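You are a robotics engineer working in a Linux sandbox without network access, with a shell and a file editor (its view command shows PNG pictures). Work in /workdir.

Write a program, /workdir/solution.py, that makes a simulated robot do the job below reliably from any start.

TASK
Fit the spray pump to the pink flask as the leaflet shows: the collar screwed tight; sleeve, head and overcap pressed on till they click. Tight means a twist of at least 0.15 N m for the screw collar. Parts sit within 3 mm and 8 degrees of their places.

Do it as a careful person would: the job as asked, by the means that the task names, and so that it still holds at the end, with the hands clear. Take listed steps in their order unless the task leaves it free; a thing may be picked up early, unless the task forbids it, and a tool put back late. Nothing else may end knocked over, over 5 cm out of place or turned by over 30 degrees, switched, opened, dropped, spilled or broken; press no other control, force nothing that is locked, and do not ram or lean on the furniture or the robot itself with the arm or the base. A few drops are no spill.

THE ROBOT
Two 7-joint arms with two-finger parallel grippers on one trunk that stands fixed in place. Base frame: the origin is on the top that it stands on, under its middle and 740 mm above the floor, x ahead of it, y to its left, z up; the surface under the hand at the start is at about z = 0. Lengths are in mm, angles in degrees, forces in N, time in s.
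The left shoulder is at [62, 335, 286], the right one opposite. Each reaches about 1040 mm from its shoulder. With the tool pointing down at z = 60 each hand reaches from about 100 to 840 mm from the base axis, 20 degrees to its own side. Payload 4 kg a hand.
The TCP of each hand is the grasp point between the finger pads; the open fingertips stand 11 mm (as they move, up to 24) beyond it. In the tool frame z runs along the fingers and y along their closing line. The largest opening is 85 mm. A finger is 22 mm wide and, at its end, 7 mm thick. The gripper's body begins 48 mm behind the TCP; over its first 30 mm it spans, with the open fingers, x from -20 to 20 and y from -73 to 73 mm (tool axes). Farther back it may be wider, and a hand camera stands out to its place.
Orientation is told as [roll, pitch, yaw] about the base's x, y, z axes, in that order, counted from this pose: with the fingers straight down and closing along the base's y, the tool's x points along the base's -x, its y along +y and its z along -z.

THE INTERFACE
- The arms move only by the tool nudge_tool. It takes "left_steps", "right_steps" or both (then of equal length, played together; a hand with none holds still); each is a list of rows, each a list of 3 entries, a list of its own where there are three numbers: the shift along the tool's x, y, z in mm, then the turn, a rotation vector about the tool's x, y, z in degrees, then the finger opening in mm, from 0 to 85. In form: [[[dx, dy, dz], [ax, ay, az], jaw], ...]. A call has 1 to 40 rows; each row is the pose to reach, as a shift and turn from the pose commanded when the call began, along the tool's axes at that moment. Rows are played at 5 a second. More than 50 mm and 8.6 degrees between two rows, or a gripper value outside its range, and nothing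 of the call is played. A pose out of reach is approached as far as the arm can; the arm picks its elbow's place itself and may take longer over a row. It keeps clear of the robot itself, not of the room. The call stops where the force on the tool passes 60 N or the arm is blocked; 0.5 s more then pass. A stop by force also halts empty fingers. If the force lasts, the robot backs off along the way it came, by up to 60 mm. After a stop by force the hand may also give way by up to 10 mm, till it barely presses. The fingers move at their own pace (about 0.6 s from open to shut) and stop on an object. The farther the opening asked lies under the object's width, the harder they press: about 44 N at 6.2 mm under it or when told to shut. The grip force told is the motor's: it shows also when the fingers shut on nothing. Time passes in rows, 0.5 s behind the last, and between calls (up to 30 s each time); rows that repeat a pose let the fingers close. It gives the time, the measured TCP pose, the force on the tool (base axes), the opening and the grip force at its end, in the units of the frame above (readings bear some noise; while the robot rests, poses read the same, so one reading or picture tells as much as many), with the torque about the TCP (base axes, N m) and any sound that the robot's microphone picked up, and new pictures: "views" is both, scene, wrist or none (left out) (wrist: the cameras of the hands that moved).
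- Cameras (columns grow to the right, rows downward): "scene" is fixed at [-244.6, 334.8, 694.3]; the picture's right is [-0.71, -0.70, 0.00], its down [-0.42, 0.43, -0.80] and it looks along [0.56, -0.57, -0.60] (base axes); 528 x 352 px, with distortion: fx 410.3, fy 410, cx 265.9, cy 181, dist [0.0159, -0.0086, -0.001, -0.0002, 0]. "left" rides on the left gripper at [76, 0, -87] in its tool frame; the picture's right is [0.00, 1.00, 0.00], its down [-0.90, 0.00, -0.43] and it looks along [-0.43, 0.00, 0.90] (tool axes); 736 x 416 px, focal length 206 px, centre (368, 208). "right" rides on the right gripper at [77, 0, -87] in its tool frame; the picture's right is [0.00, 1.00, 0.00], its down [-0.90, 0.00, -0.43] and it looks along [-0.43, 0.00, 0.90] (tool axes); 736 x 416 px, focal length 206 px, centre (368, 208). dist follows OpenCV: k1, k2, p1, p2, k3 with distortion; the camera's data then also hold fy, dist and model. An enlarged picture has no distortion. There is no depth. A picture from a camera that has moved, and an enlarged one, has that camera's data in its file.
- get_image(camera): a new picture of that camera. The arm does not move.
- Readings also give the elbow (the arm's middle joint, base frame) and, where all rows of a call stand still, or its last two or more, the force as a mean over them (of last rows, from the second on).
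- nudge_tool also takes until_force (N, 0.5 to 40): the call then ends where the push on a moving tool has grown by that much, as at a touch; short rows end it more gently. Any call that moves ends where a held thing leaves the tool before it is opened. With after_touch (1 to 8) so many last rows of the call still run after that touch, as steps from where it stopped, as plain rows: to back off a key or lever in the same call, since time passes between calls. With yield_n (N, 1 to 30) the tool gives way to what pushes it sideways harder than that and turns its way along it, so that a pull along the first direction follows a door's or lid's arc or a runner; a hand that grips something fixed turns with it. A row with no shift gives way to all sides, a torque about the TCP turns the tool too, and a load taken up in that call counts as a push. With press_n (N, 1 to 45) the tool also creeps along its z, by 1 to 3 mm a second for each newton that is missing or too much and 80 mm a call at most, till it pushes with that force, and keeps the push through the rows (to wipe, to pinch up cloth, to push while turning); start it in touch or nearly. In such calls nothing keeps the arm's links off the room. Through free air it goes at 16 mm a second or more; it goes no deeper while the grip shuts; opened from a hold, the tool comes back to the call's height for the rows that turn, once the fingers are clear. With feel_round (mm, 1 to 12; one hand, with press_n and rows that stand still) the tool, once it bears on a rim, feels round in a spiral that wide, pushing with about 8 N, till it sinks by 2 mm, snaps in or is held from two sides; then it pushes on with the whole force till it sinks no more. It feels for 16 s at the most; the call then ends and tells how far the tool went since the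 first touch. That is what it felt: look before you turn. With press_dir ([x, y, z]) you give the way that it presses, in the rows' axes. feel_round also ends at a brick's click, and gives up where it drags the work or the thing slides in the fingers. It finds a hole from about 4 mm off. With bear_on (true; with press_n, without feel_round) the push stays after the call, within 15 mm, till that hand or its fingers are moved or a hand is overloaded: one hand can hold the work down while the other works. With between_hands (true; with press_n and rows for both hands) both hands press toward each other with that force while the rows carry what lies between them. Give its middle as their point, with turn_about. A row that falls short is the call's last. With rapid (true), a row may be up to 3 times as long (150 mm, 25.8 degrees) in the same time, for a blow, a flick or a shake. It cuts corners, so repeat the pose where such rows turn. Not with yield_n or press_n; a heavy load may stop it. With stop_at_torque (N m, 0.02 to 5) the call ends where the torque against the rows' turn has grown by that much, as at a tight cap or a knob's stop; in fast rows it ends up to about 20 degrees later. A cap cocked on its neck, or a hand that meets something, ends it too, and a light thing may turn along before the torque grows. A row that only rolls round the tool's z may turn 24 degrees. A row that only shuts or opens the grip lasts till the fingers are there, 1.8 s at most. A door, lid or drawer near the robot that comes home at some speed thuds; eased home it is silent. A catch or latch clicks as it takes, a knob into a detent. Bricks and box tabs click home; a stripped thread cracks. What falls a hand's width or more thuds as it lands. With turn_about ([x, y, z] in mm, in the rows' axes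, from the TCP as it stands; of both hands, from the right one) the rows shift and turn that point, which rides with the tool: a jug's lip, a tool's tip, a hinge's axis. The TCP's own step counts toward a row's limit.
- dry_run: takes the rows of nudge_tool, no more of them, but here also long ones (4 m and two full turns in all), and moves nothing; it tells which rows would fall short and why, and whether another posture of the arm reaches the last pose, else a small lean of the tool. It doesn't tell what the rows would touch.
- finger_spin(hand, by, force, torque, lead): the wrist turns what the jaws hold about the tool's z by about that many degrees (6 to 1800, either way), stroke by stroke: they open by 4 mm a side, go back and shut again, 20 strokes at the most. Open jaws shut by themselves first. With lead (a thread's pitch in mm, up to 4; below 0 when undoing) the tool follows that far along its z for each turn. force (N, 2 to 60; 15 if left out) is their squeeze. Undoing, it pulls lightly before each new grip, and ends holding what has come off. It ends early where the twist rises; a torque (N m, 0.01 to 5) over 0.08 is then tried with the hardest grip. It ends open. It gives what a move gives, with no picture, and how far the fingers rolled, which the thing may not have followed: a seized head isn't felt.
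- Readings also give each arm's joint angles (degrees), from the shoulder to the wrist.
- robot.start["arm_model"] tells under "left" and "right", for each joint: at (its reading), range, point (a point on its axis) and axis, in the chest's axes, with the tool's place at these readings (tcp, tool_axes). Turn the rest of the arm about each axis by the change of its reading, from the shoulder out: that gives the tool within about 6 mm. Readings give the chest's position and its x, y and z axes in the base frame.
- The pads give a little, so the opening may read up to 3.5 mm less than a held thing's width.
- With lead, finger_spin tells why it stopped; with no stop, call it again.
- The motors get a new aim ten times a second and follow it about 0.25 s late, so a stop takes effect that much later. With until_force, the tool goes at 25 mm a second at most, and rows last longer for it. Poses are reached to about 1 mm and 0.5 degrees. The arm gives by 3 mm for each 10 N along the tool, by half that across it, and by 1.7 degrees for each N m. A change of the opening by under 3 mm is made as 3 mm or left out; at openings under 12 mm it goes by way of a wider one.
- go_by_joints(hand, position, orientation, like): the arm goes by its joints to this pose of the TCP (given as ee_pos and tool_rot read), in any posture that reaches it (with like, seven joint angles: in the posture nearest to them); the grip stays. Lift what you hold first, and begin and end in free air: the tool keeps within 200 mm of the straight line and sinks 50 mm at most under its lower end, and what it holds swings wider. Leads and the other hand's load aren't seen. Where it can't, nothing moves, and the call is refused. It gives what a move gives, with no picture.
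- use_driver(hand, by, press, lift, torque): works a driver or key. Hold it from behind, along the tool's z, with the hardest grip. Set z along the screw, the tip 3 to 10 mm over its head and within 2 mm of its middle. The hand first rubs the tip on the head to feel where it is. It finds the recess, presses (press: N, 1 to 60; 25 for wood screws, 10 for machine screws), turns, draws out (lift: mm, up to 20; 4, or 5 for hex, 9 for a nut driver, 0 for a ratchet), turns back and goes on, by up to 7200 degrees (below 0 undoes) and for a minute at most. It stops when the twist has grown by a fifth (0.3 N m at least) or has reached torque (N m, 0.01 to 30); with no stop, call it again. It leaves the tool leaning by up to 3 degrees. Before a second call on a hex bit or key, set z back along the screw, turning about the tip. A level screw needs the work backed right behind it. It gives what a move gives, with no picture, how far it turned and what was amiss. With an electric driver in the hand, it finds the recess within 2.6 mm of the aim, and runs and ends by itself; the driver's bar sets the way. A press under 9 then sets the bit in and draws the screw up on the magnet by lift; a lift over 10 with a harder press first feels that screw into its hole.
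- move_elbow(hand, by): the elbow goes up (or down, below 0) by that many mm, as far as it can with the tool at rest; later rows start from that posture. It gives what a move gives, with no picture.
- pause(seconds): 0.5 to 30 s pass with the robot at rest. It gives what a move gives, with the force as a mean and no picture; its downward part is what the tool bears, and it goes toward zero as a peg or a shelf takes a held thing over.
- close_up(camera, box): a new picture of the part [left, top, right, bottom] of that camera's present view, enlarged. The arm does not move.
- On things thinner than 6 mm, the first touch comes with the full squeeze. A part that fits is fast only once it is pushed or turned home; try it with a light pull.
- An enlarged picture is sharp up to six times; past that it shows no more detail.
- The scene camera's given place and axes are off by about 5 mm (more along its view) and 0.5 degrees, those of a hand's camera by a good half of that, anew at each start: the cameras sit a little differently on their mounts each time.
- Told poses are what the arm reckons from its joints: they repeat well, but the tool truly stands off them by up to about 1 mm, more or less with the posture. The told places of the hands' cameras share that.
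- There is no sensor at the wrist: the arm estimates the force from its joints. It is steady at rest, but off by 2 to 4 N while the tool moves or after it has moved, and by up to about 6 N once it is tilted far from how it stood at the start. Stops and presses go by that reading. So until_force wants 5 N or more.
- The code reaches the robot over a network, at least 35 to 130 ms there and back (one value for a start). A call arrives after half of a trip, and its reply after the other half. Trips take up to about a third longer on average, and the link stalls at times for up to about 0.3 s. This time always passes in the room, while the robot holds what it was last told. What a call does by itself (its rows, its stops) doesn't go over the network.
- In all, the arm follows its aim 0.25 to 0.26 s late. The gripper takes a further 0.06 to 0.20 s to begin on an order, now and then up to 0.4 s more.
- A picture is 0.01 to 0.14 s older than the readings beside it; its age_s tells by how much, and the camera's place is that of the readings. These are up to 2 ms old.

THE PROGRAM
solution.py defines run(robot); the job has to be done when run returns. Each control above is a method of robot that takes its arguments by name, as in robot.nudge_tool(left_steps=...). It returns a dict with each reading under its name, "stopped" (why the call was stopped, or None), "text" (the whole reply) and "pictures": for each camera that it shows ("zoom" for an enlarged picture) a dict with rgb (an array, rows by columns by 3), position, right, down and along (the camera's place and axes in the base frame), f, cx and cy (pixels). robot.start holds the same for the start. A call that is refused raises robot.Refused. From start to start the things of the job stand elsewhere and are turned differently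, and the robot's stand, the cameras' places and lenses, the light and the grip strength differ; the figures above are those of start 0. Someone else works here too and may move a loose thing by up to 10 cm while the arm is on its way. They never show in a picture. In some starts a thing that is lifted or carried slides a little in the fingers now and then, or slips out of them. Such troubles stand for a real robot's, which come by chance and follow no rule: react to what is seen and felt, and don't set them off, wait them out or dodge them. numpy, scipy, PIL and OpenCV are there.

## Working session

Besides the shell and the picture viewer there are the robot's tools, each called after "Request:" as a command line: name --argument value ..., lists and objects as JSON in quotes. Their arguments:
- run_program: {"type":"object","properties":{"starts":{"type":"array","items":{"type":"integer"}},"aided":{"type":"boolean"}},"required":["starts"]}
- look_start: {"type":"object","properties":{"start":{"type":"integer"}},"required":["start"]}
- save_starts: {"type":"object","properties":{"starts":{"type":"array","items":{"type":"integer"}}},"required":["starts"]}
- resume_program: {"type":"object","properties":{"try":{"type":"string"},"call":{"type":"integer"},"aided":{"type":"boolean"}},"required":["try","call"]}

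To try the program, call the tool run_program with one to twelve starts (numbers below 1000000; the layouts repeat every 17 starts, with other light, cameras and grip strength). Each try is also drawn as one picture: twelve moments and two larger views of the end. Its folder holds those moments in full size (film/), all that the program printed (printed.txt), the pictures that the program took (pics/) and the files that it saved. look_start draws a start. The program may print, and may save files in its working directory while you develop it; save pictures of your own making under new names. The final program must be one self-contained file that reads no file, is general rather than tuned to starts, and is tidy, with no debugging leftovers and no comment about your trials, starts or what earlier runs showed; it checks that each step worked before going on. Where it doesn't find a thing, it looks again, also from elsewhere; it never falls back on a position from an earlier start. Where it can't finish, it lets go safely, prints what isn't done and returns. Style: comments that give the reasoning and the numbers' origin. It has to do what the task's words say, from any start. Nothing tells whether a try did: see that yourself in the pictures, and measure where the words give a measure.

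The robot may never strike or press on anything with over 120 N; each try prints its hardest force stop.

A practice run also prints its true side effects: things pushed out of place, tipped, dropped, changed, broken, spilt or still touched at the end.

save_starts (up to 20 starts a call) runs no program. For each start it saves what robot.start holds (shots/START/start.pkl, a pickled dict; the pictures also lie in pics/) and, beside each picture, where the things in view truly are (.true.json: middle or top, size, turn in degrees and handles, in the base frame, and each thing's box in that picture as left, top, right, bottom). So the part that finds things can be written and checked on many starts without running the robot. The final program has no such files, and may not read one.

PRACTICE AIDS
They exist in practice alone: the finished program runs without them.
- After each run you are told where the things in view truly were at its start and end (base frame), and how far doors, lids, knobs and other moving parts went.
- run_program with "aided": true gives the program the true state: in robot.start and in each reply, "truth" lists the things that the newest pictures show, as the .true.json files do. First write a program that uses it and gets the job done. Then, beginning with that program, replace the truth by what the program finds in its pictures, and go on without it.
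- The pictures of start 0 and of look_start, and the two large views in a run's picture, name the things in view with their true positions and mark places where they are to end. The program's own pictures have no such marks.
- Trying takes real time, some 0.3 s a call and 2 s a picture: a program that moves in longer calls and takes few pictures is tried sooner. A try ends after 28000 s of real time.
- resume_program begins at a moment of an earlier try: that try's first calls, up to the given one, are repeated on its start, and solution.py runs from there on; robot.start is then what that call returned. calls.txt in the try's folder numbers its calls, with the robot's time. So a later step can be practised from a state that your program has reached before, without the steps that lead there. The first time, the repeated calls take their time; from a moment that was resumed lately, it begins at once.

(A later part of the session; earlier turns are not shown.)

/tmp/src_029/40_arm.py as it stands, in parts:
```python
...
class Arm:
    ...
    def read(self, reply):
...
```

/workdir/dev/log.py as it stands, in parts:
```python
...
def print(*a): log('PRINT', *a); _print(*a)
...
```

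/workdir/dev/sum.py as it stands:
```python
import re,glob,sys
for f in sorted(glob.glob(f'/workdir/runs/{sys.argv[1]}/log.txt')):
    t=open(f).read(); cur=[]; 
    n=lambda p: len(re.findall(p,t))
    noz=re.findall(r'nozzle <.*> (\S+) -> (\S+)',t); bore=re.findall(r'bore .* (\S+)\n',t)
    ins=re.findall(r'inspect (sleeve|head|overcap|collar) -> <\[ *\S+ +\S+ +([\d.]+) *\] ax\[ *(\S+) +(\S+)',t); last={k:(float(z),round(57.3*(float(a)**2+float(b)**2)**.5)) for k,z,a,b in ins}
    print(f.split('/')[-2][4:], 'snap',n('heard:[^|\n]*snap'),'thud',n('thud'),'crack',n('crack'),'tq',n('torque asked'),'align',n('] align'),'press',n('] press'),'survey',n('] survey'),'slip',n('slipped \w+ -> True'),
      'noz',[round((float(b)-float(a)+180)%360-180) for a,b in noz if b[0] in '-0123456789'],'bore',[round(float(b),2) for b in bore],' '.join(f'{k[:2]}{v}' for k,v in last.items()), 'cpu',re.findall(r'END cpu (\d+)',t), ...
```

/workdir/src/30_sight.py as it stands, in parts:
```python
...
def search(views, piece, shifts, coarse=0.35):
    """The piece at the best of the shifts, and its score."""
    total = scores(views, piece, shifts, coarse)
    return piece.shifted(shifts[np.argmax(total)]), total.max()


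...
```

```bash
cd /workdir; W=220 dev/L 035_start62 1200 1400 'dry_run|recognise|colour|rehome' | grep -v -E "YAW square" | head -50; sed -n 744,772p runs/035_start62/calls.txt | tr '\n' ';'
```

```text
 1201 [741] inspect head -> <[300.41 48.03 124.63] ax[0.07 0.02 1 ]> T[300, 49, 132] tilt4 z[124, 139] yaw-92.0 
 1205 [744] nozzle_in -> [0.76 177.64] T[300, 49, 132] tilt4 z[124, 139] yaw-92.0 
 1205 [744] nozzle <[300.41 48.03 124.63] ax[0.07 0.02 1 ]> 179.97 -> 177.64 T[300, 49, 132] tilt4 z[124, 139] yaw-92.0 
 1205 [744] install head -> None T[300, 49, 132] tilt4 z[124, 139] yaw-92.0 cpu38
 1216 [752] examine overcap [377.53 -180.82 19 ] -> <[381.48 -180.82 0 ] ax[-0 -0 1.]> T[381, -181, 21] tilt0 z[0, 41] 
 1223 [756] sharpen right overcap <[381.48 -180.82 0 ] ax[-0 -0 1.]> -> <[381.37 -180.77 -0 ] ax[-0 -0 1.]> T[381, -181, 21] tilt0 z[0, 41] 
 1242 [768] take overcap G(right held<[-0 -0 60.62] ax[0 0 -1.]> spin294 open47) -> None w36.8 ([381.8 -180.8 97.7] t0.2 y24) T[381, -181, 58] tilt0 z[37, 78] 
 1242 [768] INJECT overcap [-0 -0 11.49] <[-0.39 -0.29 60.1 ] ax[-0 0 -1.]>
 1242 [770] YAW pump piston -76.0 [295, 59, 120] 36
 1242 [770] YAW spray head -113.0 [290, 66, 131] 45
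 1245 [770] carry right [36] 44.70 -> ([300.91 50.53 154.61] t0.2 y60) 
 1245 [771] YAW pump piston -77.0 [295, 59, 120] 36
 1245 [771] YAW spray head -113.0 [290, 65, 131] 46
 1245 [772] YAW pump piston -75.0 [294, 57, 120] 37
 1245 [772] YAW spray head -113.0 [289, 65, 131] 46
 1248 [773] YAW pump piston -76.0 [294, 57, 120] 38
 1248 [773] YAW spray head -113.0 [289, 65, 131] 47
 1248 [775] YAW pump piston -74.0 [294, 58, 122] 38
 1248 [775] YAW spray head -113.0 [290, 66, 132] 47
 1251 [778] YAW pump piston -76.0 [294, 58, 122] 40
 1251 [778] YAW spray head -115.0 [290, 66, 132] 49
 1256 [779] fit_in_hand -> [<[298.76 44.78 135.67] ax[0.03 0.07 1 ]> [0.41 0.46] [0.06 0.42 -0.19]] T[300, 49, 159] tilt2 z[138, 181] cpu4
 1256 [779] align right overcap [0 -0 1.] -> ([301 52.44 169.27] t4.1 y60) now([301 51.1 198.8] t0.6 y60) held<[-6.38 0.54 63.17] ax[0.07 -0 -1 ]> T[300, 49, 159] tilt2 z[138, 181] cpu4
 1256 [780] YAW pump piston -75.0 [298, 54, 121] 35
 1256 [780] YAW spray head -113.0 [295, 62, 132] 44
 1272 [789] fit_in_hand -> [<[299.46 48.11 157.05] ax[0.02 0.04 1 ]> [0.71 0.61] [0.32 -0.59 -0.9 ]] T[300, 49, 178] tilt2 z[156, 199] cpu4
 1272 [789] align right overcap [0 -0 1.] -> ([300.75 49.72 165.6 ] t1.9 y60) now([300.4 50.4 217.5] t0.4 y60) held<[-2.14 0.01 60.46] ax[0.03 0 -1 ]> T[300, 49, 178] tilt2 z[156, 199] cpu4
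 1290 [800] fit_in_hand -> [<[299.39 48.09 161.02] ax[0.02 0.04 1 ]> [0.71 0.59] [0.3 -0.56 -0.83]] T[300, 49, 182] tilt2 z[160, 203] cpu4
 1290 [800] align right overcap [0 -0 1.] -> ([300.89 50.22 165.73] t1.9 y60) now([300.5 50.9 221.5] t0.4 y60) held<[-2.68 0.12 60.5 ] ax[0.03 0 -1 ]> T[300, 49, 182] tilt2 z[160, 203] cpu4
 1306 [810] fit_in_hand -> [<[300.46 49.22 149.73] ax[0 0 1.]> [0.71 0.62] [0.37 -0.69 -1.01]] T[300, 50, 171] tilt0 z[150, 191] cpu4
 1306 [810] align right overcap [0 -0 1.] -> ([300.75 49.94 165.56] t2.0 y60) now([300.5 50 210.3] t1.7 y60) held<[-2.49 0.25 60.53] ax[0.03 0 -1 ]> T[300, 50, 171] tilt0 z[150, 191] cpu4
 1314 [814] YAW spray head -112.0 [295, 62, 132] 43
 1316 [815] YAW pump piston -75.0 [300, 54, 122] 36
 1316 [815] YAW spray head -116.0 [297, 61, 132] 49
 1318 [815] [300 52 190.3] F[-2.4 1.8 5.6]
 1318 [816] YAW pump piston -74.0 [302, 52, 122] 33
 1318 [816] YAW spray head -113.0 [299, 59, 133] 45
 1320 [816] ! nudge_tool stopped in row 7 (right hand): the force on the tool changed by as much as was asked; the commanded pose now lies on the row's line, as far along as the tool got
 1320 [816] insert right overcap ([300.75 49.94 165.56] t2.0 y60) [0 -0 1.] -> False at[299.9 48.9 184.3] F[-1.5 0.8 3 ] T[301, 52, 145] tilt9 z[121, 169] 
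 1320 [817] YAW pump piston -75.0 [297, 55, 121] 34
 1320 [817] YAW spray head -112.0 [294, 62, 132] 40
 1334 [826] fit_in_hand -> [<[305.45 54 149.31] ax[-0.07 -0.13 0.99]> [0.74 0.65] [-0.55 0.21 -0.84]] T[304, 52, 170] tilt8 z[146, 194] cpu3
 1334 [826] align right overcap [0 -0 1.] -> ([301.18 53.63 165.08] t6.7 y60) now([302.6 49.6 209.1] t1.6 y60) held<[3.56 0.05 59.91] ax[-0.12 0.01 -0.99]> T[304, 52, 170] tilt8 z[146, 194] cpu4
 1350 [836] fit_in_hand -> [<[304.92 53.58 154.7 ] ax[-0.07 -0.13 0.99]> [0.74 0.63] [-0.89 0.1 -1.04]] T[303, 51, 175] tilt8 z[151, 200] cpu3
 1350 [836] align right overcap [0 -0 1.] -> ([301.17 53.2 165.21] t6.7 y60) now([302.4 48.8 214.8] t1.6 y60) held<[3.72 -0.43 60.22] ax[-0.12 0.01 -0.99]> T[303, 51, 175] tilt8 z[151, 200] cpu4
 1365 [846] fit_in_hand -> [<[299.61 50.06 149.67] ax[-0 -0 1.]> [0.73 0.62] [-0.59 0.03 -0.95]] T[299, 50, 171] tilt0 z[150, 191] cpu4
 1365 [846] align right overcap [0 -0 1.] -> ([301.12 53.41 165.37] t6.8 y60) now([300.7 53.1 210 ] t6.5 y60) held<[3.67 0.06 60.31] ax[-0.12 0.01 -0.99]> T[299, 50, 171] tilt0 z[150, 191] cpu4
 1375 [851] YAW pump piston -74.0 [301, 52, 122] 34
 1375 [851] YAW spray head -112.0 [297, 59, 133] 42
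 1377 [852] YAW pump piston -73.0 [301, 54, 121] 36
744 1204.7 s close_up;745 1204.9 s dry_run;746 1208.7 s nudge_tool;747 1209.0 s dry_run;748 1212.0 s nudge_tool;749 1212.1 s close_up;750 1212.4 s dry_run;751 1216.2 s nudge_tool;752 1216.3 s close_up;753 1218.6 s nudge_tool;754 1218.7 s dry_run;755 1222.8 s nudge_tool;756 1222.9 s close_up;757 1224.2 s nudge_tool;758 1225.4 s nudge_tool;759 1226.6 s nudge_tool;760 1227.8 s nudge_tool;761 1230.2 s nudge_tool;762 1232.6 s nudge_tool;763 1234.4 s nudge_tool;764 1235.7 s nudge_tool;765 1236.9 s nudge_tool;766 1238.1 s nudge_tool;767 1239.5 s nudge_tool;768 1241.5 s nudge_tool;769 1241.6 s dry_run;770 1244.7 s nudge_tool;771 1244.9 s dry_run;772 1247.9 s nudge_tool;
```

```bash
cd /workdir
for r in runs/035_start*; do echo "$(basename $r): $(grep -E "\] (insert (left|right) head|press head|install head|insert (left|right) overcap.*True|press overcap|END)|YAW (spray head|pump piston)" $r/log.txt | awk '/YAW spray/{h=$6" "$7$8$9" t"$10} /YAW pump/{p=$7$8$9" t"$10} !/YAW/{if($3!="insert"||1) printf "\n    %s %s %s: H %s | P %s", $3,$4,($3=="insert"?$5:""),h,p}')"; done | grep -v "END cpu: H  |" | cut -c1-110
```

```text
035_start43: 
    insert right head: H -109.0 [349.0,-50.0,131.0] t0 | P [349.0,-50.0,117.0] t1
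    install head : H -89.0 [349.0,-50.0,133.0] t1 | P [349.0,-50.0,118.0] t1
    insert right overcap: H -89.0 [349.0,-50.0,133.0] t1 | P [349.0,-50.0,118.0] t1
    press overcap : H -89.0 [350.0,-50.0,133.0] t1 | P [349.0,-50.0,118.0] t1
    END cpu : H -89.0 [350.0,-50.0,133.0] t1 | P [349.0,-50.0,118.0] t1
035_start57: 
    insert left head: H -8.0 [250.0,-99.0,130.0] t1 | P [250.0,-99.0,117.0] t2
    install head : H -92.0 [250.0,-100.0,132.0] t2 | P [250.0,-100.0,118.0] t0
    insert right overcap: H -94.0 [249.0,-100.0,132.0] t10 | P [250.0,-100.0,118.0] t0
    press overcap : H -93.0 [249.0,-100.0,132.0] t8 | P [250.0,-100.0,118.0] t0
    END cpu : H -93.0 [249.0,-100.0,132.0] t8 | P [250.0,-100.0,118.0] t0
035_start60: 
    insert right head: H -108.0 [350.0,-51.0,131.0] t0 | P [350.0,-51.0,117.0] t3
    install head : H -91.0 [351.0,-50.0,132.0] t3 | P [351.0,-51.0,118.0] t1
    insert right overcap: H -91.0 [351.0,-50.0,132.0] t3 | P [351.0,-50.0,118.0] t1
    press overcap : H -91.0 [351.0,-50.0,132.0] t2 | P [351.0,-51.0,118.0] t1
    END cpu : H -91.0 [351.0,-50.0,132.0] t2 | P [351.0,-51.0,118.0] t1
035_start61: 
    END cpu : H  | P 
035_start62: 
    insert left head: H -161.0 [301.0,51.0,133.0] t0 | P [301.0,50.0,115.0] t3
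    press head : H -161.0 [301.0,49.0,132.0] t5 | P [300.0,49.0,118.0] t0
    install head : H -92.0 [300.0,49.0,132.0] t4 | P [300.0,49.0,118.0] t0
    insert right overcap: H -154.0 [301.0,45.0,132.0] t6 | P [302.0,45.0,119.0] t0
    press overcap : H -154.0 [300.0,51.0,131.0] t7 | P [300.0,50.0,118.0] t3
    END cpu : H -154.0 [300.0,51.0,131.0] t7 | P [300.0,50.0,118.0] t3
035_start63: 
    insert right head: H -171.0 [350.0,48.0,133.0] t3 | P [351.0,49.0,115.0] t4
    press head : H -171.0 [351.0,50.0,132.0] t5 | P [351.0,50.0,118.0] t0
    install head : H -91.0 [351.0,49.0,132.0] t4 | P [351.0,49.0,118.0] t0
    insert left overcap: H -91.0 [351.0,50.0,132.0] t4 | P [351.0,49.0,118.0] t0
    press overcap : H -91.0 [351.0,50.0,132.0] t4 | P [351.0,49.0,118.0] t0
    END cpu : H -91.0 [351.0,50.0,132.0] t4 | P [351.0,49.0,118.0] t0
035_start64: 
    insert right head: H -79.0 [300.0,50.0,131.0] t1 | P [300.0,50.0,117.0] t0
    install head : H -90.0 [300.0,50.0,132.0] t1 | P [300.0,50.0,118.0] t0
    insert right overcap: H -90.0 [300.0,50.0,132.0] t1 | P [300.0,50.0,118.0] t0
    press overcap : H -91.0 [301.0,51.0,132.0] t1 | P [300.0,51.0,118.0] t0
    END cpu : H -91.0 [301.0,51.0,132.0] t1 | P [300.0,51.0,118.0] t0
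035_start65: 
    insert left head: H 11.0 [349.0,51.0,130.0] t1 | P [349.0,51.0,116.0] t2
    install head : H -90.0 [351.0,50.0,132.0] t3 | P [351.0,50.0,118.0] t0
    insert left overcap: H -90.0 [351.0,50.0,132.0] t2 | P [351.0,50.0,118.0] t0
    press overcap : H -90.0 [351.0,50.0,132.0] t2 | P [351.0,50.0,118.0] t0
    END cpu : H -90.0 [351.0,50.0,132.0] t2 | P [351.0,50.0,118.0] t0
035_start66: 
    insert right head: H 172.0 [349.0,99.0,134.0] t2 | P [350.0,100.0,116.0] t4
    press head : H 173.0 [350.0,101.0,131.0] t5 | P [350.0,101.0,118.0] t0
    install head : H -91.0 [349.0,101.0,131.0] t4 | P [350.0,101.0,118.0] t0
    insert right overcap: H -91.0 [350.0,101.0,131.0] t3 | P [350.0,101.0,118.0] t0
    press overcap : H -94.0 [350.0,100.0,131.0] t3 | P [350.0,100.0,118.0] t0
    END cpu : H -94.0 [350.0,100.0,131.0] t3 | P [350.0,100.0,118.0] t0
035_start67: 
    insert left head: H -134.0 [299.0,51.0,131.0] t1 | P [299.0,50.0,117.0] t2
    install head : H -91.0 [300.0,50.0,132.0] t3 | P [300.0,50.0,118.0] t0
    insert left overcap: H -91.0 [300.0,50.0,132.0] t3 | P [300.0,50.0,118.0] t0
    press overcap : H -91.0 [300.0,50.0,132.0] t3 | P [300.0,49.0,118.0] t0
    END cpu : H -91.0 [300.0,50.0,132.0] t3 | P [300.0,49.0,118.0] t0
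035_start68: 
    insert right head: H -170.0 [299.0,-100.0,131.0] t1 | P [300.0,-100.0,117.0] t3
    install head : H -91.0 [301.0,-99.0,132.0] t3 | P [301.0,-99.0,118.0] t1
    insert right overcap: H -91.0 [300.0,-99.0,132.0] t3 | P [301.0,-99.0,118.0] t1
    press overcap : H -91.0 [300.0,-99.0,132.0] t3 | P [301.0,-99.0,118.0] t1
    END cpu : H -91.0 [300.0,-99.0,132.0] t3 | P [301.0,-99.0,118.0] t1
035_start70: 
    insert right head: H -67.0 [350.0,-50.0,134.0] t4 | P [350.0,-50.0,116.0] t1
    press head : H -67.0 [351.0,-50.0,130.0] t6 | P [351.0,-50.0,118.0] t0
    install head : H -93.0 [350.0,-49.0,130.0] t6 | P [350.0,-50.0,118.0] t1
    insert left overcap: H -93.0 [350.0,-49.0,130.0] t6 | P [350.0,-50.0,118.0] t1
    press overcap : H -93.0 [350.0,-49.0,130.0] t6 | P [351.0,-50.0,118.0] t1
    END cpu : H -93.0 [350.0,-49.0,130.0] t6 | P [351.0,-50.0,118.0] t1
```

```bash
cd /workdir; cat dev/slides.py; python dev/slides.py '02[89]_*' | cut -c1-220; python dev/slides.py '030_*' | cut -c1-220
```

```text
import re,glob,sys,numpy as np
def vecs(s): return [np.array([float(x) for x in v.replace(',',' ').split()]) for v in re.findall(r'\[([-\d. ,e]+)\]',s)]
for f in sorted(glob.glob(f'/workdir/runs/{sys.argv[1]}/log.txt')):
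    plan=None; out=[]
    for l in open(f):
        if ' take ' in l and 'RAISED' not in l and 'held' in l:
            v=vecs(l[l.index('held'):]); plan=(v[0],v[1]); name=l.split('take ')[1].split(' G')[0]
        elif ' align ' in l and 'held<' in l:
            v=vecs(l[l.index('held<'):]); d=v[0]-plan[0]; a=np.degrees(np.arccos(np.clip(v[1]@plan[1]/np.linalg.norm(v[1])/np.linalg.norm(plan[1]),-1,1)))
            t=re.search(r'tilt(\d+)',l); now=re.search(r'now\(.*? t([\d.]+)',l)
            if np.hypot(d[0],d[2])>2.2 or a>3: out.append(f"{l.split()[0]}:{name} d{d.round(1)} a{a:.0f} T{t and t.group(1)}/{now.group(1)}")
            plan=(v[0],v[1])
        elif 'left the tool' in l and 'PRINT' not in l and '!' in l: out.append(l.split()[0]+':OUT '+name)
    print(f[14:-8], out)
028_start34 ['282:pump body d[-3.1 -1.5  0.9] a2 TNone/0.1', '347:pump body d[-2.6 -1.2 -0.8] a2 TNone/3.3']
028_start35 []
028_start36 ['308:pump body d[-0.1  1.3 -4.4] a1 TNone/14.9', '361:pump body d[-3.2 -0.7  0.2] a2 TNone/16.3', '403:pump body d[-2.4 -0.7 -5.8] a1 TNone/14.2']
028_start37 ['316:pump body d[-4.1  0.2 -1.4] a2 TNone/1.1', '400:pump body d[-6.7  1.6 -2.4] a4 TNone/4.1', '413:pump body d[ 4.   1.  -0.2] a2 TNone/7.8', '582:pump body d[ 1.4  0.8 10.1] a5 TNone/89.9']
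028_start38 []
028_start39 ['379:spring d[-2.1  0.9  1.6] a1 TNone/0.2']
028_start40 []
028_start41 ['279:pump body d[ 1.9 -0.3  2.3] a1 TNone/29.4']
028_start43 ['269:pump body d[-0.5 -1.2 -2.7] a1 TNone/15.2']
028_start48 ['369:spring d[-1.1 -1.2  2.3] a0 TNone/15.2']
028_start49 []
028_start50 []
029_start36 ['934:overcap d[-2.   0.8  1.1] a1 TNone/74.8']
029_start37 ['844:head d[ 0.1 -1.  -0.3] a5 TNone/0.5']
029_start42 ['930:OUT sleeve']
029_start44 ['746:OUT sleeve', '961:OUT overcap', '1086:overcap d[-0.  -1.1 -2.8] a2 TNone/0.4']
029_start45 []
029_start46 ['748:OUT sleeve', '748:OUT sleeve']
029_start47 []
029_start51 []
029_start52 []
029_start56 []
029_start57 []
029_start58 ['279:pump body d[ 4.4 -0.   3.7] a4 TNone/29.6', '1030:OUT head']
030_start40 []
030_start43 ['360:pump body d[-0.9 -0.2 -2.6] a1 T1/14.6', '442:spring d[-1.5  0.4 -1.6] a1 T0/0.4', '608:collar d[-0.4  0.4 -3.4] a0 T0/0.1']
030_start46 ['409:OUT pump body']
030_start57 ['393:spring d[ 2.2 -0.2 -1.4] a1 T0/0.1', '486:piston d[-10.8  -1.3  -9.6] a0 T0/0.1', '502:piston d[ 2.1 -0.8 -1.6] a0 T8/0.4', '521:OUT piston', '954:piston d[0.6 1.2 0.4] a4 T3/90.6']
```

```bash
cd /workdir; t=$(grep -m1 "install sleeve" runs/035_start57/log.txt | awk '{print $1}'); W=170 dev/L 035_start57 $t 9999 'dry_run|recognise|colour|rehome|fit_in|nozzle_in' | tail -n +8 | head -100
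```

```text
 942 [581] INJECT head [-0 -0 6.29] <[-0.01 0.14 32.2 ] ax[-0 0 -1.]>
 942 [583] YAW spray head -8.0 [249, -99, 144] 0
 946 [583] carry left [108] 21.00 -> ([250.23 -99.86 148.91] t0.2 y-70) 
 956 [592] align left head [0 -0 1.] -> ([250.53 -100.36 154.85] t0.3 y-70) now([249.6 -99.7 169.2] t0.2 y-70) held<[0.01 -0.94 32.68] ax[-0.01 0 -1 ]> T[249, -99, 144] t
 973 [603] align left head [0 -0 1.] -> ([250.34 -100.85 154.89] t0.8 y-70) now([250.3 -100.7 180.2] t0.2 y-70) held<[-0.67 -1 32.8 ] ax[-0 -0.01 -1 ]> T[250, -99, 155] t
 987 [613] align left head [0 -0 1.] -> ([250.74 -100.69 154.79] t0.4 y-70) now([250.3 -101 175.5] t0.6 y-70) held<[-0.55 -1.06 32.58] ax[-0 0 -1.]> T[250, -100, 150] til
 994 [617] YAW pump piston -79.0 [250, -100, 119] 4
 994 [617] YAW spray head -8.0 [249, -99, 140] 0
 996 [618] YAW pump piston -79.0 [251, -100, 119] 3
 996 [618] YAW spray head -8.0 [250, -100, 141] 0
 996 [618] YAW square spray flask -90.0 [250, -100, 58] 0
 997 [619] YAW pump piston -79.0 [250, -100, 119] 3
 997 [619] YAW spray head -8.0 [250, -99, 140] 0
 998 [620] YAW spray head -8.0 [250, -99, 141] 0
 1000 [621] slipped left -> False 
 1000 [622] YAW pump piston -79.0 [251, -100, 119] 1
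 1000 [622] YAW spray head -8.0 [251, -100, 139] 0
 1000 [622] [251.3 -101.1 164.2] F[-1 1.3 0.6]
 1000 [623] YAW spray head -8.0 [251, -100, 138] 0
 1002 [623] [251.3 -101.2 163.7] F[-0.5 1.2 5 ]
 1002 [624] YAW pump piston -79.0 [250, -100, 117] 1
 1002 [624] YAW spray head -7.0 [250, -100, 137] 0
 1002 [624] [250.8 -101.6 162 ] F[-0.8 0.8 6.4]
 1002 [625] YAW pump piston -79.0 [250, -100, 117] 2
 1002 [625] YAW spray head -8.0 [250, -100, 135] 0
 1003 [625] [250.7 -100.8 160.6] F[-0.3 0.6 7.5]
 1003 [626] YAW pump piston -79.0 [251, -100, 117] 0
 1003 [626] YAW spray head -8.0 [251, -100, 135] 0
 1004 [626] [251.2 -101.5 159.9] F[-0.8 0.8 9 ]
 1004 [627] YAW pump piston -79.0 [251, -100, 116] 2
 1004 [627] YAW spray head -8.0 [251, -100, 133] 0
 1005 [627] [251.8 -101.6 158.7] F[-1.4 1.3 12.6]
 1005 [628] YAW pump piston -79.0 [250, -100, 116] 2
 1005 [628] YAW spray head -8.0 [250, -99, 129] 1
 1006 [628] ! nudge_tool heard: snap
 1006 [628] [250.7 -100.7 154.6] F[-0.8 1.5 10.1]
 1006 [629] YAW pump piston -79.0 [250, -99, 117] 2
 1006 [629] YAW spray head -8.0 [250, -99, 130] 1
 1007 [629] [250.4 -100 155.5] F[-0.6 0.2 5.3]
 1007 [629] insert left head ([250.74 -100.69 154.79] t0.4 y-70) [0 -0 1.] -> True at[250.4 -100 155.5] F[-0.6 0.2 5.3] T[250, -99, 130] tilt1 z[123, 137] yaw-8.0 
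 1007 [630] YAW pump piston -79.0 [250, -99, 118] 0
 1007 [630] YAW spray head -8.0 [250, -100, 132] 3
 1017 [637] inspect head -> <[251.38 -99.95 124.37] ax[0.03 -0.03 1 ]> T[250, -100, 132] tilt3 z[124, 139] yaw-8.0 
 1024 [643] label_side -> 179.49 
 1031 [649] nozzle <[251.38 -99.95 124.37] ax[0.03 -0.03 1 ]> 179.49 -> -98.42 T[250, -100, 132] tilt3 z[124, 139] yaw-8.0 
 1036 [652] sharpen left head <[251.38 -99.95 124.37] ax[0.03 -0.03 1 ]> -> <[251.64 -99.84 124.37] ax[0.03 -0.03 1 ]> T[250, -100, 132] tilt3 z[124, 139] yaw-8.0 
 1048 [661] reach_down head <[251.38 -99.95 124.37] ax[0.03 -0.03 1 ]> 23.00 4 -> left T[250, -100, 132] tilt3 z[124, 139] yaw-8.0 
 1048 [662] YAW pump piston -79.0 [250, -100, 118] 0
 1050 [663] YAW pump piston -161.0 [253, -98, 118] 0
 1050 [663] YAW spray head -90.0 [253, -98, 132] 2
 1050 [663] YAW square spray flask -90.0 [251, -99, 59] 1
 1054 [664] YAW pump piston -163.0 [250, -100, 118] 0
 1054 [664] YAW spray head -92.0 [250, -100, 132] 2
 1054 [664] YAW square spray flask -90.0 [250, -100, 58] 0
 1063 [671] inspect head -> <[251.12 -100.78 124.4 ] ax[-0.01 -0.03 1 ]> T[250, -100, 132] tilt2 z[124, 139] yaw-92.0 
 1066 [674] nozzle <[251.12 -100.78 124.4 ] ax[-0.01 -0.03 1 ]> 179.49 -> -181.09 T[250, -100, 132] tilt2 z[124, 139] yaw-92.0 
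 1066 [674] install head -> None T[250, -100, 132] tilt2 z[124, 139] yaw-92.0 cpu14
 1079 [682] examine overcap [318.58 -347.11 19 ] -> <[323.13 -349.45 0 ] ax[-0 0 1.]> T[323, -350, 21] tilt0 z[0, 41] 
 1084 [686] sharpen right overcap <[323.13 -349.45 0 ] ax[-0 0 1.]> -> <[323.08 -349.7 -0 ] ax[-0 0 1.]> T[323, -350, 21] tilt0 z[0, 41] 
 1103 [698] take overcap G(right held<[11.17 -0 57.74] ax[-0.26 0 -0.97]> spin264 open47) -> None w36.7 ([327.6 -349.8 95.2] t15.0 y-6) T[324, -349, 57] tilt0 z[37, 78] 
 1103 [698] INJECT overcap [2.16 -0 8.08] <[11.19 0.34 57.28] ax[-0.26 -0 -0.96]>
 1103 [700] YAW pump piston -165.0 [250, -100, 118] 0
 1103 [700] YAW spray head -94.0 [249, -100, 132] 11
 1106 [700] carry right [36] 44.70 -> ([252.64 -96.43 155.84] t15.3 y50) 
 1116 [709] align right overcap [0 0 1.] -> ([252.16 -97.04 163.28] t15.3 y50) now([253.1 -96.4 200.7] t15.1 y50) held<[11.07 -0.03 57.58] ax[-0.26 0 -0.96]> T[250, -99, 
 1132 [719] align right overcap [0 0 1.] -> ([252.42 -96.77 163.41] t15.3 y50) now([253.4 -96.1 212.1] t15.1 y50) held<[10.69 0 57.8 ] ax[-0.26 0 -0.96]> T[250, -99, 174]
 1148 [729] align right overcap [0 0 1.] -> ([252.19 -96.77 163.25] t15.3 y50) now([252 -96.8 208.1] t15.6 y50) held<[10.73 0.29 57.71] ax[-0.26 0 -0.96]> T[249, -100, 17
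 1166 [739] slipped right -> False 
 1166 [740] YAW pump piston -165.0 [250, -101, 118] 0
 1166 [740] YAW spray head -94.0 [249, -100, 132] 10
 1168 [741] YAW pump piston -165.0 [250, -100, 118] 0
 1170 [741] insert right overcap ([252.19 -96.77 163.25] t15.3 y50) [0 0 1.] -> True at[252.3 -96.1 163.9] F[0 0.2 2.1] T[250, -100, 126] tilt0 z[106, 147] 
 1170 [742] YAW pump piston -165.0 [250, -101, 118] 0
 1180 [749] inspect overcap -> <[249.65 -100.44 104.7 ] ax[-0 0 1.]> T[249, -100, 125] tilt0 z[105, 146] 
 1184 [752] sharpen right overcap <[249.65 -100.44 104.7 ] ax[-0 0 1.]> -> <[249.38 -100.24 104.7 ] ax[-0 0 1.]> T[249, -100, 125] tilt0 z[105, 146] 
 1193 [758] reach_down overcap <[249.65 -100.44 104.7 ] ax[-0 0 1.]> 10 44.06 -> right T[249, -100, 125] tilt0 z[105, 146] 
 1194 [759] [249.4 -100.5 171.2] F[0.4 -1.7 0.8]
 1194 [760] YAW pump piston -165.0 [250, -100, 118] 0
 1194 [760] [249.4 -100.4 169.8] F[1.1 -1.6 2.4]
 1194 [761] YAW spray head -94.0 [249, -100, 132] 9
 1196 [761] [249.7 -100.1 169.5] F[0.4 -2.3 8.1]
 1196 [762] [249.6 -99.7 169.5] F[0.6 -2.4 12.8]
 1196 [763] YAW spray head -93.0 [249, -100, 132] 9
 1198 [763] [249.5 -99.6 169.3] F[0.7 -2.8 17.4]
 1198 [764] ! nudge_tool heard: snap
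 1198 [764] [249.4 -100.1 168.3] F[1 -2.9 23.5]
 1198 [765] YAW pump piston -165.0 [249, -101, 118] 0
 1198 [765] YAW spray head -93.0 [249, -100, 132] 8
 1199 [765] [249.3 -100.4 168.7] F[2.9 0.4 6.3]
 1199 [766] YAW pump piston -165.0 [250, -100, 118] 0
 1201 [766] press overcap <[249.65 -100.44 104.7 ] ax[-0 0 1.]> -> None T[250, -100, 124] tilt0 z[104, 145] 
 1208 [772] inspect overcap -> <[249.69 -100.37 103.47] ax[-0 0 1.]> T[250, -100, 124] tilt0 z[104, 145] 
 1208 [772] install overcap -> None T[250, -100, 124] tilt0 z[104, 145] cpu17
 1217 [776] withdraw -> None 
 1217 [776] END cpu 101.010744983
```

```bash
cd /workdir; grep -c "\] press head" runs/02[89]_*/log.txt runs/030*/log.txt | tr '\n' ' ' | sed 's#runs/##g; s#/log.txt##g'; echo; for s in 63 66 70; do echo == $s; a=$(grep -E "slipped" runs/035_start$s/log.txt | tail -2 | head -1 | awk '{print $1}'); b=$(grep -m1 "\] press head" runs/035_start$s/log.txt | awk '{print $1}'); grep "INJECT head" runs/035_start$s/log.txt | tail -1;  W=150 dev/L 035_start$s $a $b 'dry_run|recognise|colour|rehome|fit_in|nozzle_in|square|sharpen' | sed -E 's/^ *[0-9]+ \[[0-9]+\] //; s/YAW pump piston \S+/P/; s/YAW spray head \S+/H/' | awk '/^[PH] /{printf "%s  ", $0; next} {print}' ; done
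```

```text
028_start34:0 028_start35:0 028_start36:3 028_start37:0 028_start38:0 028_start39:0 028_start40:1 028_start41:0 028_start43:5 028_start48:1 028_start49:1 028_start50:1 029_start36:0 029_start37:0 029_start42:1 029_start44:1 029_start45:0 029_start46:1 029_start47:0 029_start51:1 029_start52:0 029_start56:1 029_start57:0 029_start58:1 030_start40:1 030_start43:0 030_start46:0 030_start57:0 
== 63
 1025 [643] INJECT head [ 0. -0.  0.] <[-0.53 -0.45 27.1 ] ax[ 0. -0. -1.]>
slipped right -> False 
P [351, 50, 118] 4  H [350, 50, 139] 1  [349.5 50.2 158.9] F[0.6 -1 3 ]
P [351, 50, 118] 3  H [351, 50, 138] 0  [350.1 50.3 158.1] F[0 0 6.9]
P [351, 50, 118] 3  [350.2 50.4 157.8] F[-0.9 -0.1 10.1]
P [351, 50, 117] 2  H [351, 50, 137] 1  [350.3 50 156.7] F[0.6 0.1 12.2]
[350.7 49.7 155.9] F[1.2 -0.5 14.9]
P [351, 50, 116] 3  H [351, 50, 136] 3  [350.3 50.2 153.2] F[0.7 -0.2 15.4]
P [351, 50, 116] 2  H [350, 50, 135] 4  [350 49.7 152 ] F[0.5 0.2 16.1]
P [351, 50, 115] 4  H [350, 50, 134] 4  [349.8 50.5 150.9] F[-0.1 -0.1 17.5]
H [351, 50, 133] 4  [350.9 50.6 150.5] F[0.9 0.7 21.2]
P [351, 50, 115] 3  [350.5 50.2 149.5] F[1.1 0.5 21.5]
P [351, 49, 115] 4  H [350, 48, 133] 3  [349.3 48.2 149.3] F[1.9 0.9 12.7]
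insert right head ([349.75 49.36 149.28] t0.5 y50) [-0 -0 1.] -> True at[349.3 48.2 149.3] F[1.9 0.9 12.7] T[350, 48, 133] tilt3 z[125, 14
P [350, 49, 116] 4  H [349, 48, 134] 3  inspect head -> <[348.44 48.31 126.87] ax[-0.03 -0.01 1 ]> T[349, 48, 134] tilt3 z[127, 142] yaw-171.0 
reach_down head <[348.44 48.31 126.87] ax[-0.03 -0.01 1 ]> 0 17.19 -> right T[349, 48, 134] tilt3 z[127, 142] yaw-171.0 
[348.5 48.3 165.8] F[0.5 0.2 0.9]
P [350, 49, 117] 4  H [349, 49, 134] 3  [348.9 48.8 164.9] F[0.2 -0.6 2.6]
P [350, 49, 117] 3  H [350, 49, 134] 1  [349.2 49 164.7] F[1.2 0 7.5]
P [350, 49, 116] 4  H [349, 49, 134] 2  [348.6 48.9 164.5] F[1.7 -0.3 10.2]
P [350, 49, 116] 3  H [350, 49, 134] 1  [349.2 49.4 164.3] F[0.5 -0.3 14.4]
P [350, 49, 116] 4  H [349, 49, 134] 1  [348.8 49.3 163.6] F[0.3 -1 17.5]
P [350, 49, 114] 5  H [349, 48, 131] 1  [348.9 48.6 161.4] F[0.4 0.3 18 ]
P [350, 49, 112] 5  H [349, 49, 130] 1  [348.6 48.5 160 ] F[0.9 -0.8 20.4]
[348.8 48.4 160 ] F[0 -1.3 23.4]
P [350, 49, 113] 5  H [349, 48, 126] 0  ! nudge_tool heard: snap
[348.6 48.6 156.6] F[0.4 -1.2 21.7]
P [350, 49, 114] 6  H [349, 48, 127] 1  [348.4 48.2 157.4] F[1.5 -0.2 11.4]
P [351, 50, 118] 0  H [351, 50, 132] 5  press head <[348.44 48.31 126.87] ax[-0.03 -0.01 1 ]> -> None T[351, 50, 132] tilt5 z[124, 139] yaw-171.0 
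== 66
  846 [550] INJECT head [ 1.13 -0.    4.2 ] <[ 8.59  0.61 31.03] ax[-0.26  0.   -0.97]>
slipped right -> False 
[350.1 100.1 164.4] F[-0.5 0.5 2 ]
P [350, 100, 118] 2  H [350, 101, 138] 0  [349.7 100.5 163.3] F[1.6 0.5 5.7]
P [350, 101, 117] 2  H [351, 101, 137] 1  [350.5 101 162.4] F[1.2 0.6 8.4]
H [350, 101, 137] 0  [350 100.9 161.6] F[1.1 0.4 10.7]
P [350, 100, 116] 1  H [350, 100, 136] 0  [350.1 100 160.9] F[1.3 -0.7 13.4]
H [351, 100, 134] 1  [350.6 100.3 159.2] F[0.9 0.3 15.5]
P [350, 101, 115] 2  H [350, 101, 134] 1  [350.2 100.8 158.6] F[0.9 0.7 17.8]
P [350, 100, 115] 2  H [349, 100, 133] 2  [349.5 99.8 154.6] F[0.4 -0.5 15.1]
P [350, 100, 116] 4  H [349, 99, 134] 2  [349.2 99.1 155.1] F[0.2 -0.8 8.1]
insert right head ([349.89 99.95 154.74] t15.2 y60) [-0 -0 1.] -> True at[349.2 99.1 155.1] F[0.2 -0.8 8.1] T[349, 99, 134] tilt2 z[126, 14
P [350, 100, 117] 3  H [349, 99, 135] 1  inspect head -> <[349.76 99.25 127.75] ax[-0.01 -0.02 1 ]> T[349, 99, 135] tilt1 z[128, 142] yaw172.0 
reach_down head <[349.76 99.25 127.75] ax[-0.01 -0.02 1 ]> 0 17.12 -> right T[349, 99, 135] tilt1 z[128, 142] yaw172.0 
[349.5 99.2 166.1] F[0.7 -0.2 -0.7]
[349.7 99.9 165.7] F[0.5 0.6 2.9]
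P [350, 100, 117] 2  H [350, 99, 135] 1  [350.5 99.9 165.5] F[0 0.4 7.3]
P [350, 100, 117] 2  H [350, 100, 135] 1  [350.2 100.4 165.3] F[0.2 -1.2 11.1]
P [350, 100, 116] 1  H [350, 100, 134] 0  [350.2 100.6 164.5] F[-0.2 -0.4 13.2]
P [350, 100, 115] 2  H [350, 100, 133] 1  [350.8 100.1 163.9] F[0.9 -0.5 15.8]
P [351, 100, 115] 4  H [351, 99, 133] 1  [351.3 100 163 ] F[0.6 -0.1 17.1]
P [350, 100, 114] 2  H [350, 100, 132] 3  [350.1 100.6 162.1] F[0.2 1 20 ]
P [350, 100, 114] 5  H [349, 99, 127] 1  ! nudge_tool heard: snap
[349.6 99.8 157.6] F[1.2 -1.3 16.1]
P [349, 99, 115] 5  H [349, 99, 128] 0  [349.4 99.3 158.3] F[1.5 -0.5 11.6]
P [350, 101, 118] 0  H [350, 101, 131] 5  press head <[349.76 99.25 127.75] ax[-0.01 -0.02 1 ]> -> None T[350, 101, 131] tilt5 z[123, 138] yaw173.0 
== 70
  996 [599] INJECT head [ 0. -0.  0.] <[11.66 -0.15 31.14] ax[-0.5  -0.   -0.87]>
slipped right -> False 
P [351, -50, 117] 0  H [350, -50, 139] 2  [354.2 -46.4 164.2] F[-1.1 -0.9 2.3]
H [350, -50, 138] 1  [354.2 -46.3 163.5] F[-1.3 -1.4 5 ]
P [351, -50, 117] 2  H [351, -49, 137] 2  [354.8 -45.3 162.5] F[-0.7 -1 8.5]
H [351, -49, 136] 2  [354.6 -45.2 162 ] F[0 -0.4 12.3]
P [351, -49, 116] 2  H [351, -49, 136] 1  [354.3 -45.3 161.1] F[-0.2 0.1 14.7]
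P [351, -50, 116] 3  H [351, -50, 134] 1  [355 -45.8 158.9] F[0.5 -0.9 16.4]
P [351, -50, 115] 3  H [351, -49, 134] 2  [354.7 -45.9 156.3] F[0.7 -1.8 17.6]
P [351, -50, 115] 3  H [351, -49, 133] 2  [354.6 -45.6 156.1] F[0.3 -1.1 19.4]
P [351, -49, 115] 3  H [350, -49, 133] 4  [353.9 -45.2 153.7] F[0.4 -1 17.5]
P [350, -50, 116] 1  H [350, -50, 134] 4  [353.5 -46.4 154.6] F[0.7 0.1 6 ]
insert right head ([354.18 -45.97 155.42] t29.7 y39) [-0 -0 1.] -> True at[353.5 -46.4 154.6] F[0.7 0.1 6 ] T[350, -50, 134] tilt4 z[126, 
P [350, -50, 117] 1  H [350, -50, 135] 4  inspect head -> <[350.17 -49.74 127.98] ax[-0.06 -0.01 1 ]> T[350, -50, 135] tilt4 z[127, 142] yaw-67.0 
reach_down head <[350.17 -49.74 127.98] ax[-0.06 -0.01 1 ]> 0 17.36 -> right T[350, -50, 135] tilt4 z[127, 142] yaw-67.0 
[349.7 -50.1 166.8] F[-1.2 -1 0.3]
H [350, -50, 135] 2  [350.5 -49.5 165.9] F[-1 -1.1 3.2]
H [350, -49, 135] 2  [350.8 -49.2 165.7] F[-1 -1.3 8 ]
P [350, -50, 117] 2  H [350, -49, 135] 1  [350.9 -49.1 165.6] F[-1 -1.2 12 ]
P [350, -50, 116] 2  H [350, -49, 134] 2  [350.8 -49 164.8] F[-0.4 -0.6 15.8]
P [351, -49, 115] 3  H [351, -49, 133] 1  [351.2 -49.1 164.4] F[-0.5 0.5 17.2]
P [350, -49, 114] 4  H [349, -49, 132] 1  [350.1 -49 162.6] F[-0.4 1 19.2]
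P [350, -49, 114] 5  H [350, -49, 131] 2  [350.6 -49 161.5] F[-1.2 0.5 22.4]
P [350, -50, 114] 5  H [349, -51, 126] 0  ! nudge_tool heard: snap
[349.6 -50.6 157.1] F[-0.6 -0.3 20 ]
P [349, -51, 115] 6  H [348, -52, 127] 1  [348.6 -51.5 158.1] F[1.9 0.3 8.5]
P [351, -50, 118] 0  H [351, -50, 130] 6  press head <[350.17 -49.74 127.98] ax[-0.06 -0.01 1 ]> -> None T[351, -50, 130] tilt6 z[123, 138] yaw-67.0 
```

```bash
cd /workdir; for r in runs/019_* runs/027_* runs/030_* runs/035_*; do l=$(grep "install head -> None" $r/log.txt 2>/dev/null| grep -o "tilt[0-9]*"); [ -n "$l" ] && echo -n "$(basename $r | sed 's/_start/:/') p$(grep -c '\] press head' $r/log.txt) $l; "; done; echo; python dev/sum.py '02[89]_*' | sed -E 's/thud.*press/press/; s/survey.*noz/noz/; s/bore.*he\(/he(/; s/ov.*//' 
```

```text
019:0 p1 tilt2; 019:1 p1 tilt1; 019:2 p1 tilt4; 019:3 p1 tilt3; 019:5 p1 tilt5; 027:10 p0 tilt2; 027:11 p0 tilt1; 027:12 p0 tilt2; 027:13 p0 tilt4; 027:8 p0 tilt2; 030:40 p1 tilt2; 030:43 p0 tilt0; 030:46 p0 tilt3; 035:43 p0 tilt1; 035:57 p0 tilt2; 035:60 p0 tilt3; 035:62 p1 tilt4; 035:63 p1 tilt4; 035:64 p0 tilt1; 035:65 p0 tilt3; 035:66 p1 tilt4; 035:67 p0 tilt3; 035:68 p0 tilt3; 035:70 p1 tilt6; 
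start34 snap 3 press 3 noz [-75, 5, 1] he(125.36, 4) 
start35 snap 3 press 3 noz [110, 0] he(125.0, 2) 
start36 snap 3 press 7 noz [41, -2] he(125.4, 1) 
start37 snap 3 press 3 noz [-179, 0] he(124.37, 2) 
start38 snap 3 press 3 noz [-51, 0] he(124.9, 1) 
start39 snap 3 press 3 noz [121, 0] he(124.13, 2) 
start40 snap 3 press 4 noz [87, 2] he(124.23, 3) 
start41 snap 3 press 6 noz [-42, 2] he(124.44, 1) 
start43 snap 3 press 9 noz [-19, 0, 0] he(125.09, 1) 
start48 snap 3 press 4 noz [106, 0] he(123.78, 4) 
start49 snap 3 press 4 noz [-98, 0] he(123.32, 4) 
start50 snap 3 press 4 noz [-38, 2] he(124.67, 5) 
start36 snap 3 press 3 noz [43, -2] he(124.9, 3) 
start37 snap 3 press 3 noz [-74, -2] he(124.98, 3) 
start42 snap 3 press 4 noz [-114, 1] he(123.73, 3) 
start44 snap 3 press 4 noz [-27, 1] he(123.45, 5) 
start45 snap 3 press 3 noz [-45, -1] he(125.93, 2) 
start46 snap 3 press 4 noz [-71, 1] he(124.11, 1) 
start47 snap 3 press 3 noz [10, 0] he(124.84, 3) 
start51 snap 3 press 4 noz [-74, 3, 1] he(124.17, 4) 
start52 snap 3 press 3 noz [113, -3, 0] he(124.95, 1) 
start56 snap 3 press 4 noz [120, 0] he(125.27, 4) 
start57 snap 3 press 3 noz [82, 0] he(124.63, 1) 
start58 snap 3 press 4 noz [-41, 3, 0] he(123.34, 1) /workdir/dev/sum.py:7: SyntaxWarning: invalid escape sequence '\w'
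  print(f.split('/')[-2][4:], 'snap',n('heard:[^|\n]*snap'),'thud',n('thud'),'crack',n('crack'),'tq',n('torque asked'),'align',n('] align'),'press',n('] press'),'survey',n('] survey'),'slip',n('slipped \w+ -> True'),
```

```bash
cd /workdir; sed -n '/^def slid/,$p' src/37_parts.py; grep -n "CHANCE" src/*.py; python - <<'EOF'
import re,glob,collections
D=collections.defaultdict(list)
for f in glob.glob('runs/035_*/log.txt'):
    L=open(f).read().split('\n')
    for i,l in enumerate(L):
        m=re.search(r'fit_in_hand -> .*> \[([\d.]+) ([\d.]+)\]',l)
        if m:
            n=re.search(r'align \w+ (pump body|\w+)',L[i+1]); D[n.group(1)].append((float(m.group(2)),float(m.group(1))))
for k,v in D.items(): print(k,'mate',sorted(x[0] for x in v)[:9],'own',sorted(x[1] for x in v)[:4],len(v))
EOF
```

```text
def slid(views, held, axes):
    """Roughly where a held piece has got to. Between flat pads it can only slide along
    them and tip about their closing line, which is the last of the axes."""
    views, detail = [view.veiled(held.centre) for view in views], held.shape.detail
    # An outline holds good for 2.5 mm each way, so it is drawn anew every 5 mm.
    slides = grid(2.5, 2.5, 1.1, step=max(detail, 0.2)) @ axes.T

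    def best(start, *moves):
        tried = []
        for move in itertools.product(*moves):
            piece = nudged(start, np.array(move), axes)
            total = scores(views[:1], piece, slides, detail) + scores(views[1:], piece, slides, detail, slack=0.5)
            # Most often it sits as it was taken; any other place needs the better proof.
            total -= 0.3 * np.linalg.norm(piece.centre + slides - held.centre, axis=1)
            tipped = angle(piece.axis, held.axis)
            tried.append((total.max() - 0.15 * tipped - 3 * (tipped > 1.5), piece.shifted(slides[np.argmax(total)])))
        return max(tried, key=lambda entry: entry[0])[1]

    rough = best(held, range(-15, 16, 5), range(-10, 11, 5), [0], (0, 5, -5, 12, -12, 21, -21, 32, -32), [0])
    # The pump body, held by its thin flange, also hangs up to 3 degrees askew the other way.
    return best(rough, [0], [0], [0], np.arange(-6, 7, 1.5), range(-3, 4))


def fit_in_hand(views, held, tool, stack):
    """Fits a held part and the pieces under it to the same pictures, so that the
    cameras' errors drop out of the way from the one to the other.

    The first view is the holding hand's own, tool has that hand's axes, and the
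    stack ends with the piece that the part goes onto. Gives the held piece, the
    supports of both, and by how much that last piece stands off its place.
    """
    def showing(view, piece, pieces):
        return view.behind(other for other in pieces if other is not piece)

    offsets = []
    for view in views:
        shifts = grid(4, 4, 0, step=0.25) @ view.axes.T
        total = sum(scores([showing(view, piece, stack + [held])], piece, shifts) for piece in stack)
        offsets.append(shifts[np.argmax(total - 1.5 * (shifts ** 2).sum(1))])
    views = [view.but(eye=view.eye + offsets[0] - offset) for view, offset in zip(views, offsets)]

    axes = tool[:, [2, 0, 1]]
    held = slid(views, held, axes)

    def scene(x):
        piece = nudged(held, x, axes)
        under = [other.shifted(offsets[0] + x[5:8] + [*x[8:10], 0] * np.array(other is stack[-1]))
                 for other in stack]
        pairs = []
        for view, shift in zip(views, x[10:].reshape(-1, 3)):
            view = view.but(eye=view.eye + shift)
            pairs += [(showing(view, each, [piece] + under), each) for each in [piece] + under]
        return pairs

    spread = [2, 2, 0.5, 1.5, 0.5] + [1, 1, 0.7] + [0.2, 0.2] + [0.2] * 3 + [1] * 3 * (len(views) - 1)
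    x = refine(scene, spread, reaches=np.minimum([1.2, 0.9, 0.6, 0.4, 0.3, 0.3], 3.5 * held.shape.detail))
    own, mate = (scene(x)[first::len(stack) + 1] for first in (0, len(stack)))
    shares = [support([view for view, _ in pairs], pairs[0][1])[0] for pairs in (own, mate)]
    return own[0][1], shares, offsets[0] + x[5:8] + [*x[8:10], 0]


def nozzle_in(view, piece):
    """How dark the darkest spot at the nozzle's height is on the side of the head
    that faces the camera, from 0 to 1, and its bearing."""
    piece, _ = search([view], piece, grid(3, 3, 0, step=0.1) @ view.axes.T, coarse=0.15)
    bearings = azimuth(view.eye - piece.foot) + np.arange(-75, 76)
    ring = HEAD.shape.radius * np.array([heading(bearing) for bearing in bearings])
    spot, plain = (np.mean([sampled(view, view.rgb.mean(2), piece.at(h) + ring)[0] for h in heights], axis=0)
                   for heights in ((9.3, 10, 10.7), (6, 7)))
    # The nozzle is 2.6 mm wide, which makes 23 degrees.
    dark = np.convolve(np.clip(1 - spot / (plain + 1), 0, 1), np.hanning(33) / 16, "same")
    return dark.max(), bearings[np.argmax(dark)]
src/30_sight.py:8:CHANCE = 0.2
src/30_sight.py:100:                field = np.dstack([field * (1 - blank), np.float32(CHANCE) * blank])
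src/30_sight.py:179:        total -= CHANCE * trace.weight.sum()
src/30_sight.py:232:    return found / max(expected, 8.0), found - 1.5 * CHANCE * expected
src/70_job.py:59:        if under < CHANCE:
seal mate [0.55, 0.56, 0.59, 0.59, 0.6, 0.6, 0.6, 0.6, 0.63] own [0.6, 0.6, 0.64, 0.65] 11
pump body mate [0.68, 0.7, 0.7, 0.73, 0.73, 0.73, 0.73, 0.73, 0.74] own [0.6, 0.66, 0.68, 0.69] 24
spring mate [0.57, 0.58, 0.6, 0.6, 0.61, 0.75, 0.75, 0.75, 0.75] own [0.28, 0.29, 0.29, 0.31] 18
piston mate [0.58, 0.63, 0.65, 0.65, 0.66, 0.75, 0.76, 0.76, 0.76] own [0.57, 0.57, 0.58, 0.59] 27
collar mate [0.45, 0.46, 0.49, 0.55, 0.56, 0.57, 0.61, 0.64, 0.66] own [0.67, 0.7, 0.7, 0.7] 24
sleeve mate [0.65, 0.66, 0.67, 0.67, 0.67, 0.69, 0.69, 0.69, 0.69] own [0.74, 0.74, 0.74, 0.74] 21
head mate [0.17, 0.19, 0.26, 0.46, 0.49, 0.5, 0.53, 0.53, 0.55] own [0.51, 0.55, 0.56, 0.57] 28
overcap mate [0.46, 0.57, 0.57, 0.58, 0.59, 0.59, 0.6, 0.6, 0.6] own [0.41, 0.7, 0.7, 0.7] 55
```

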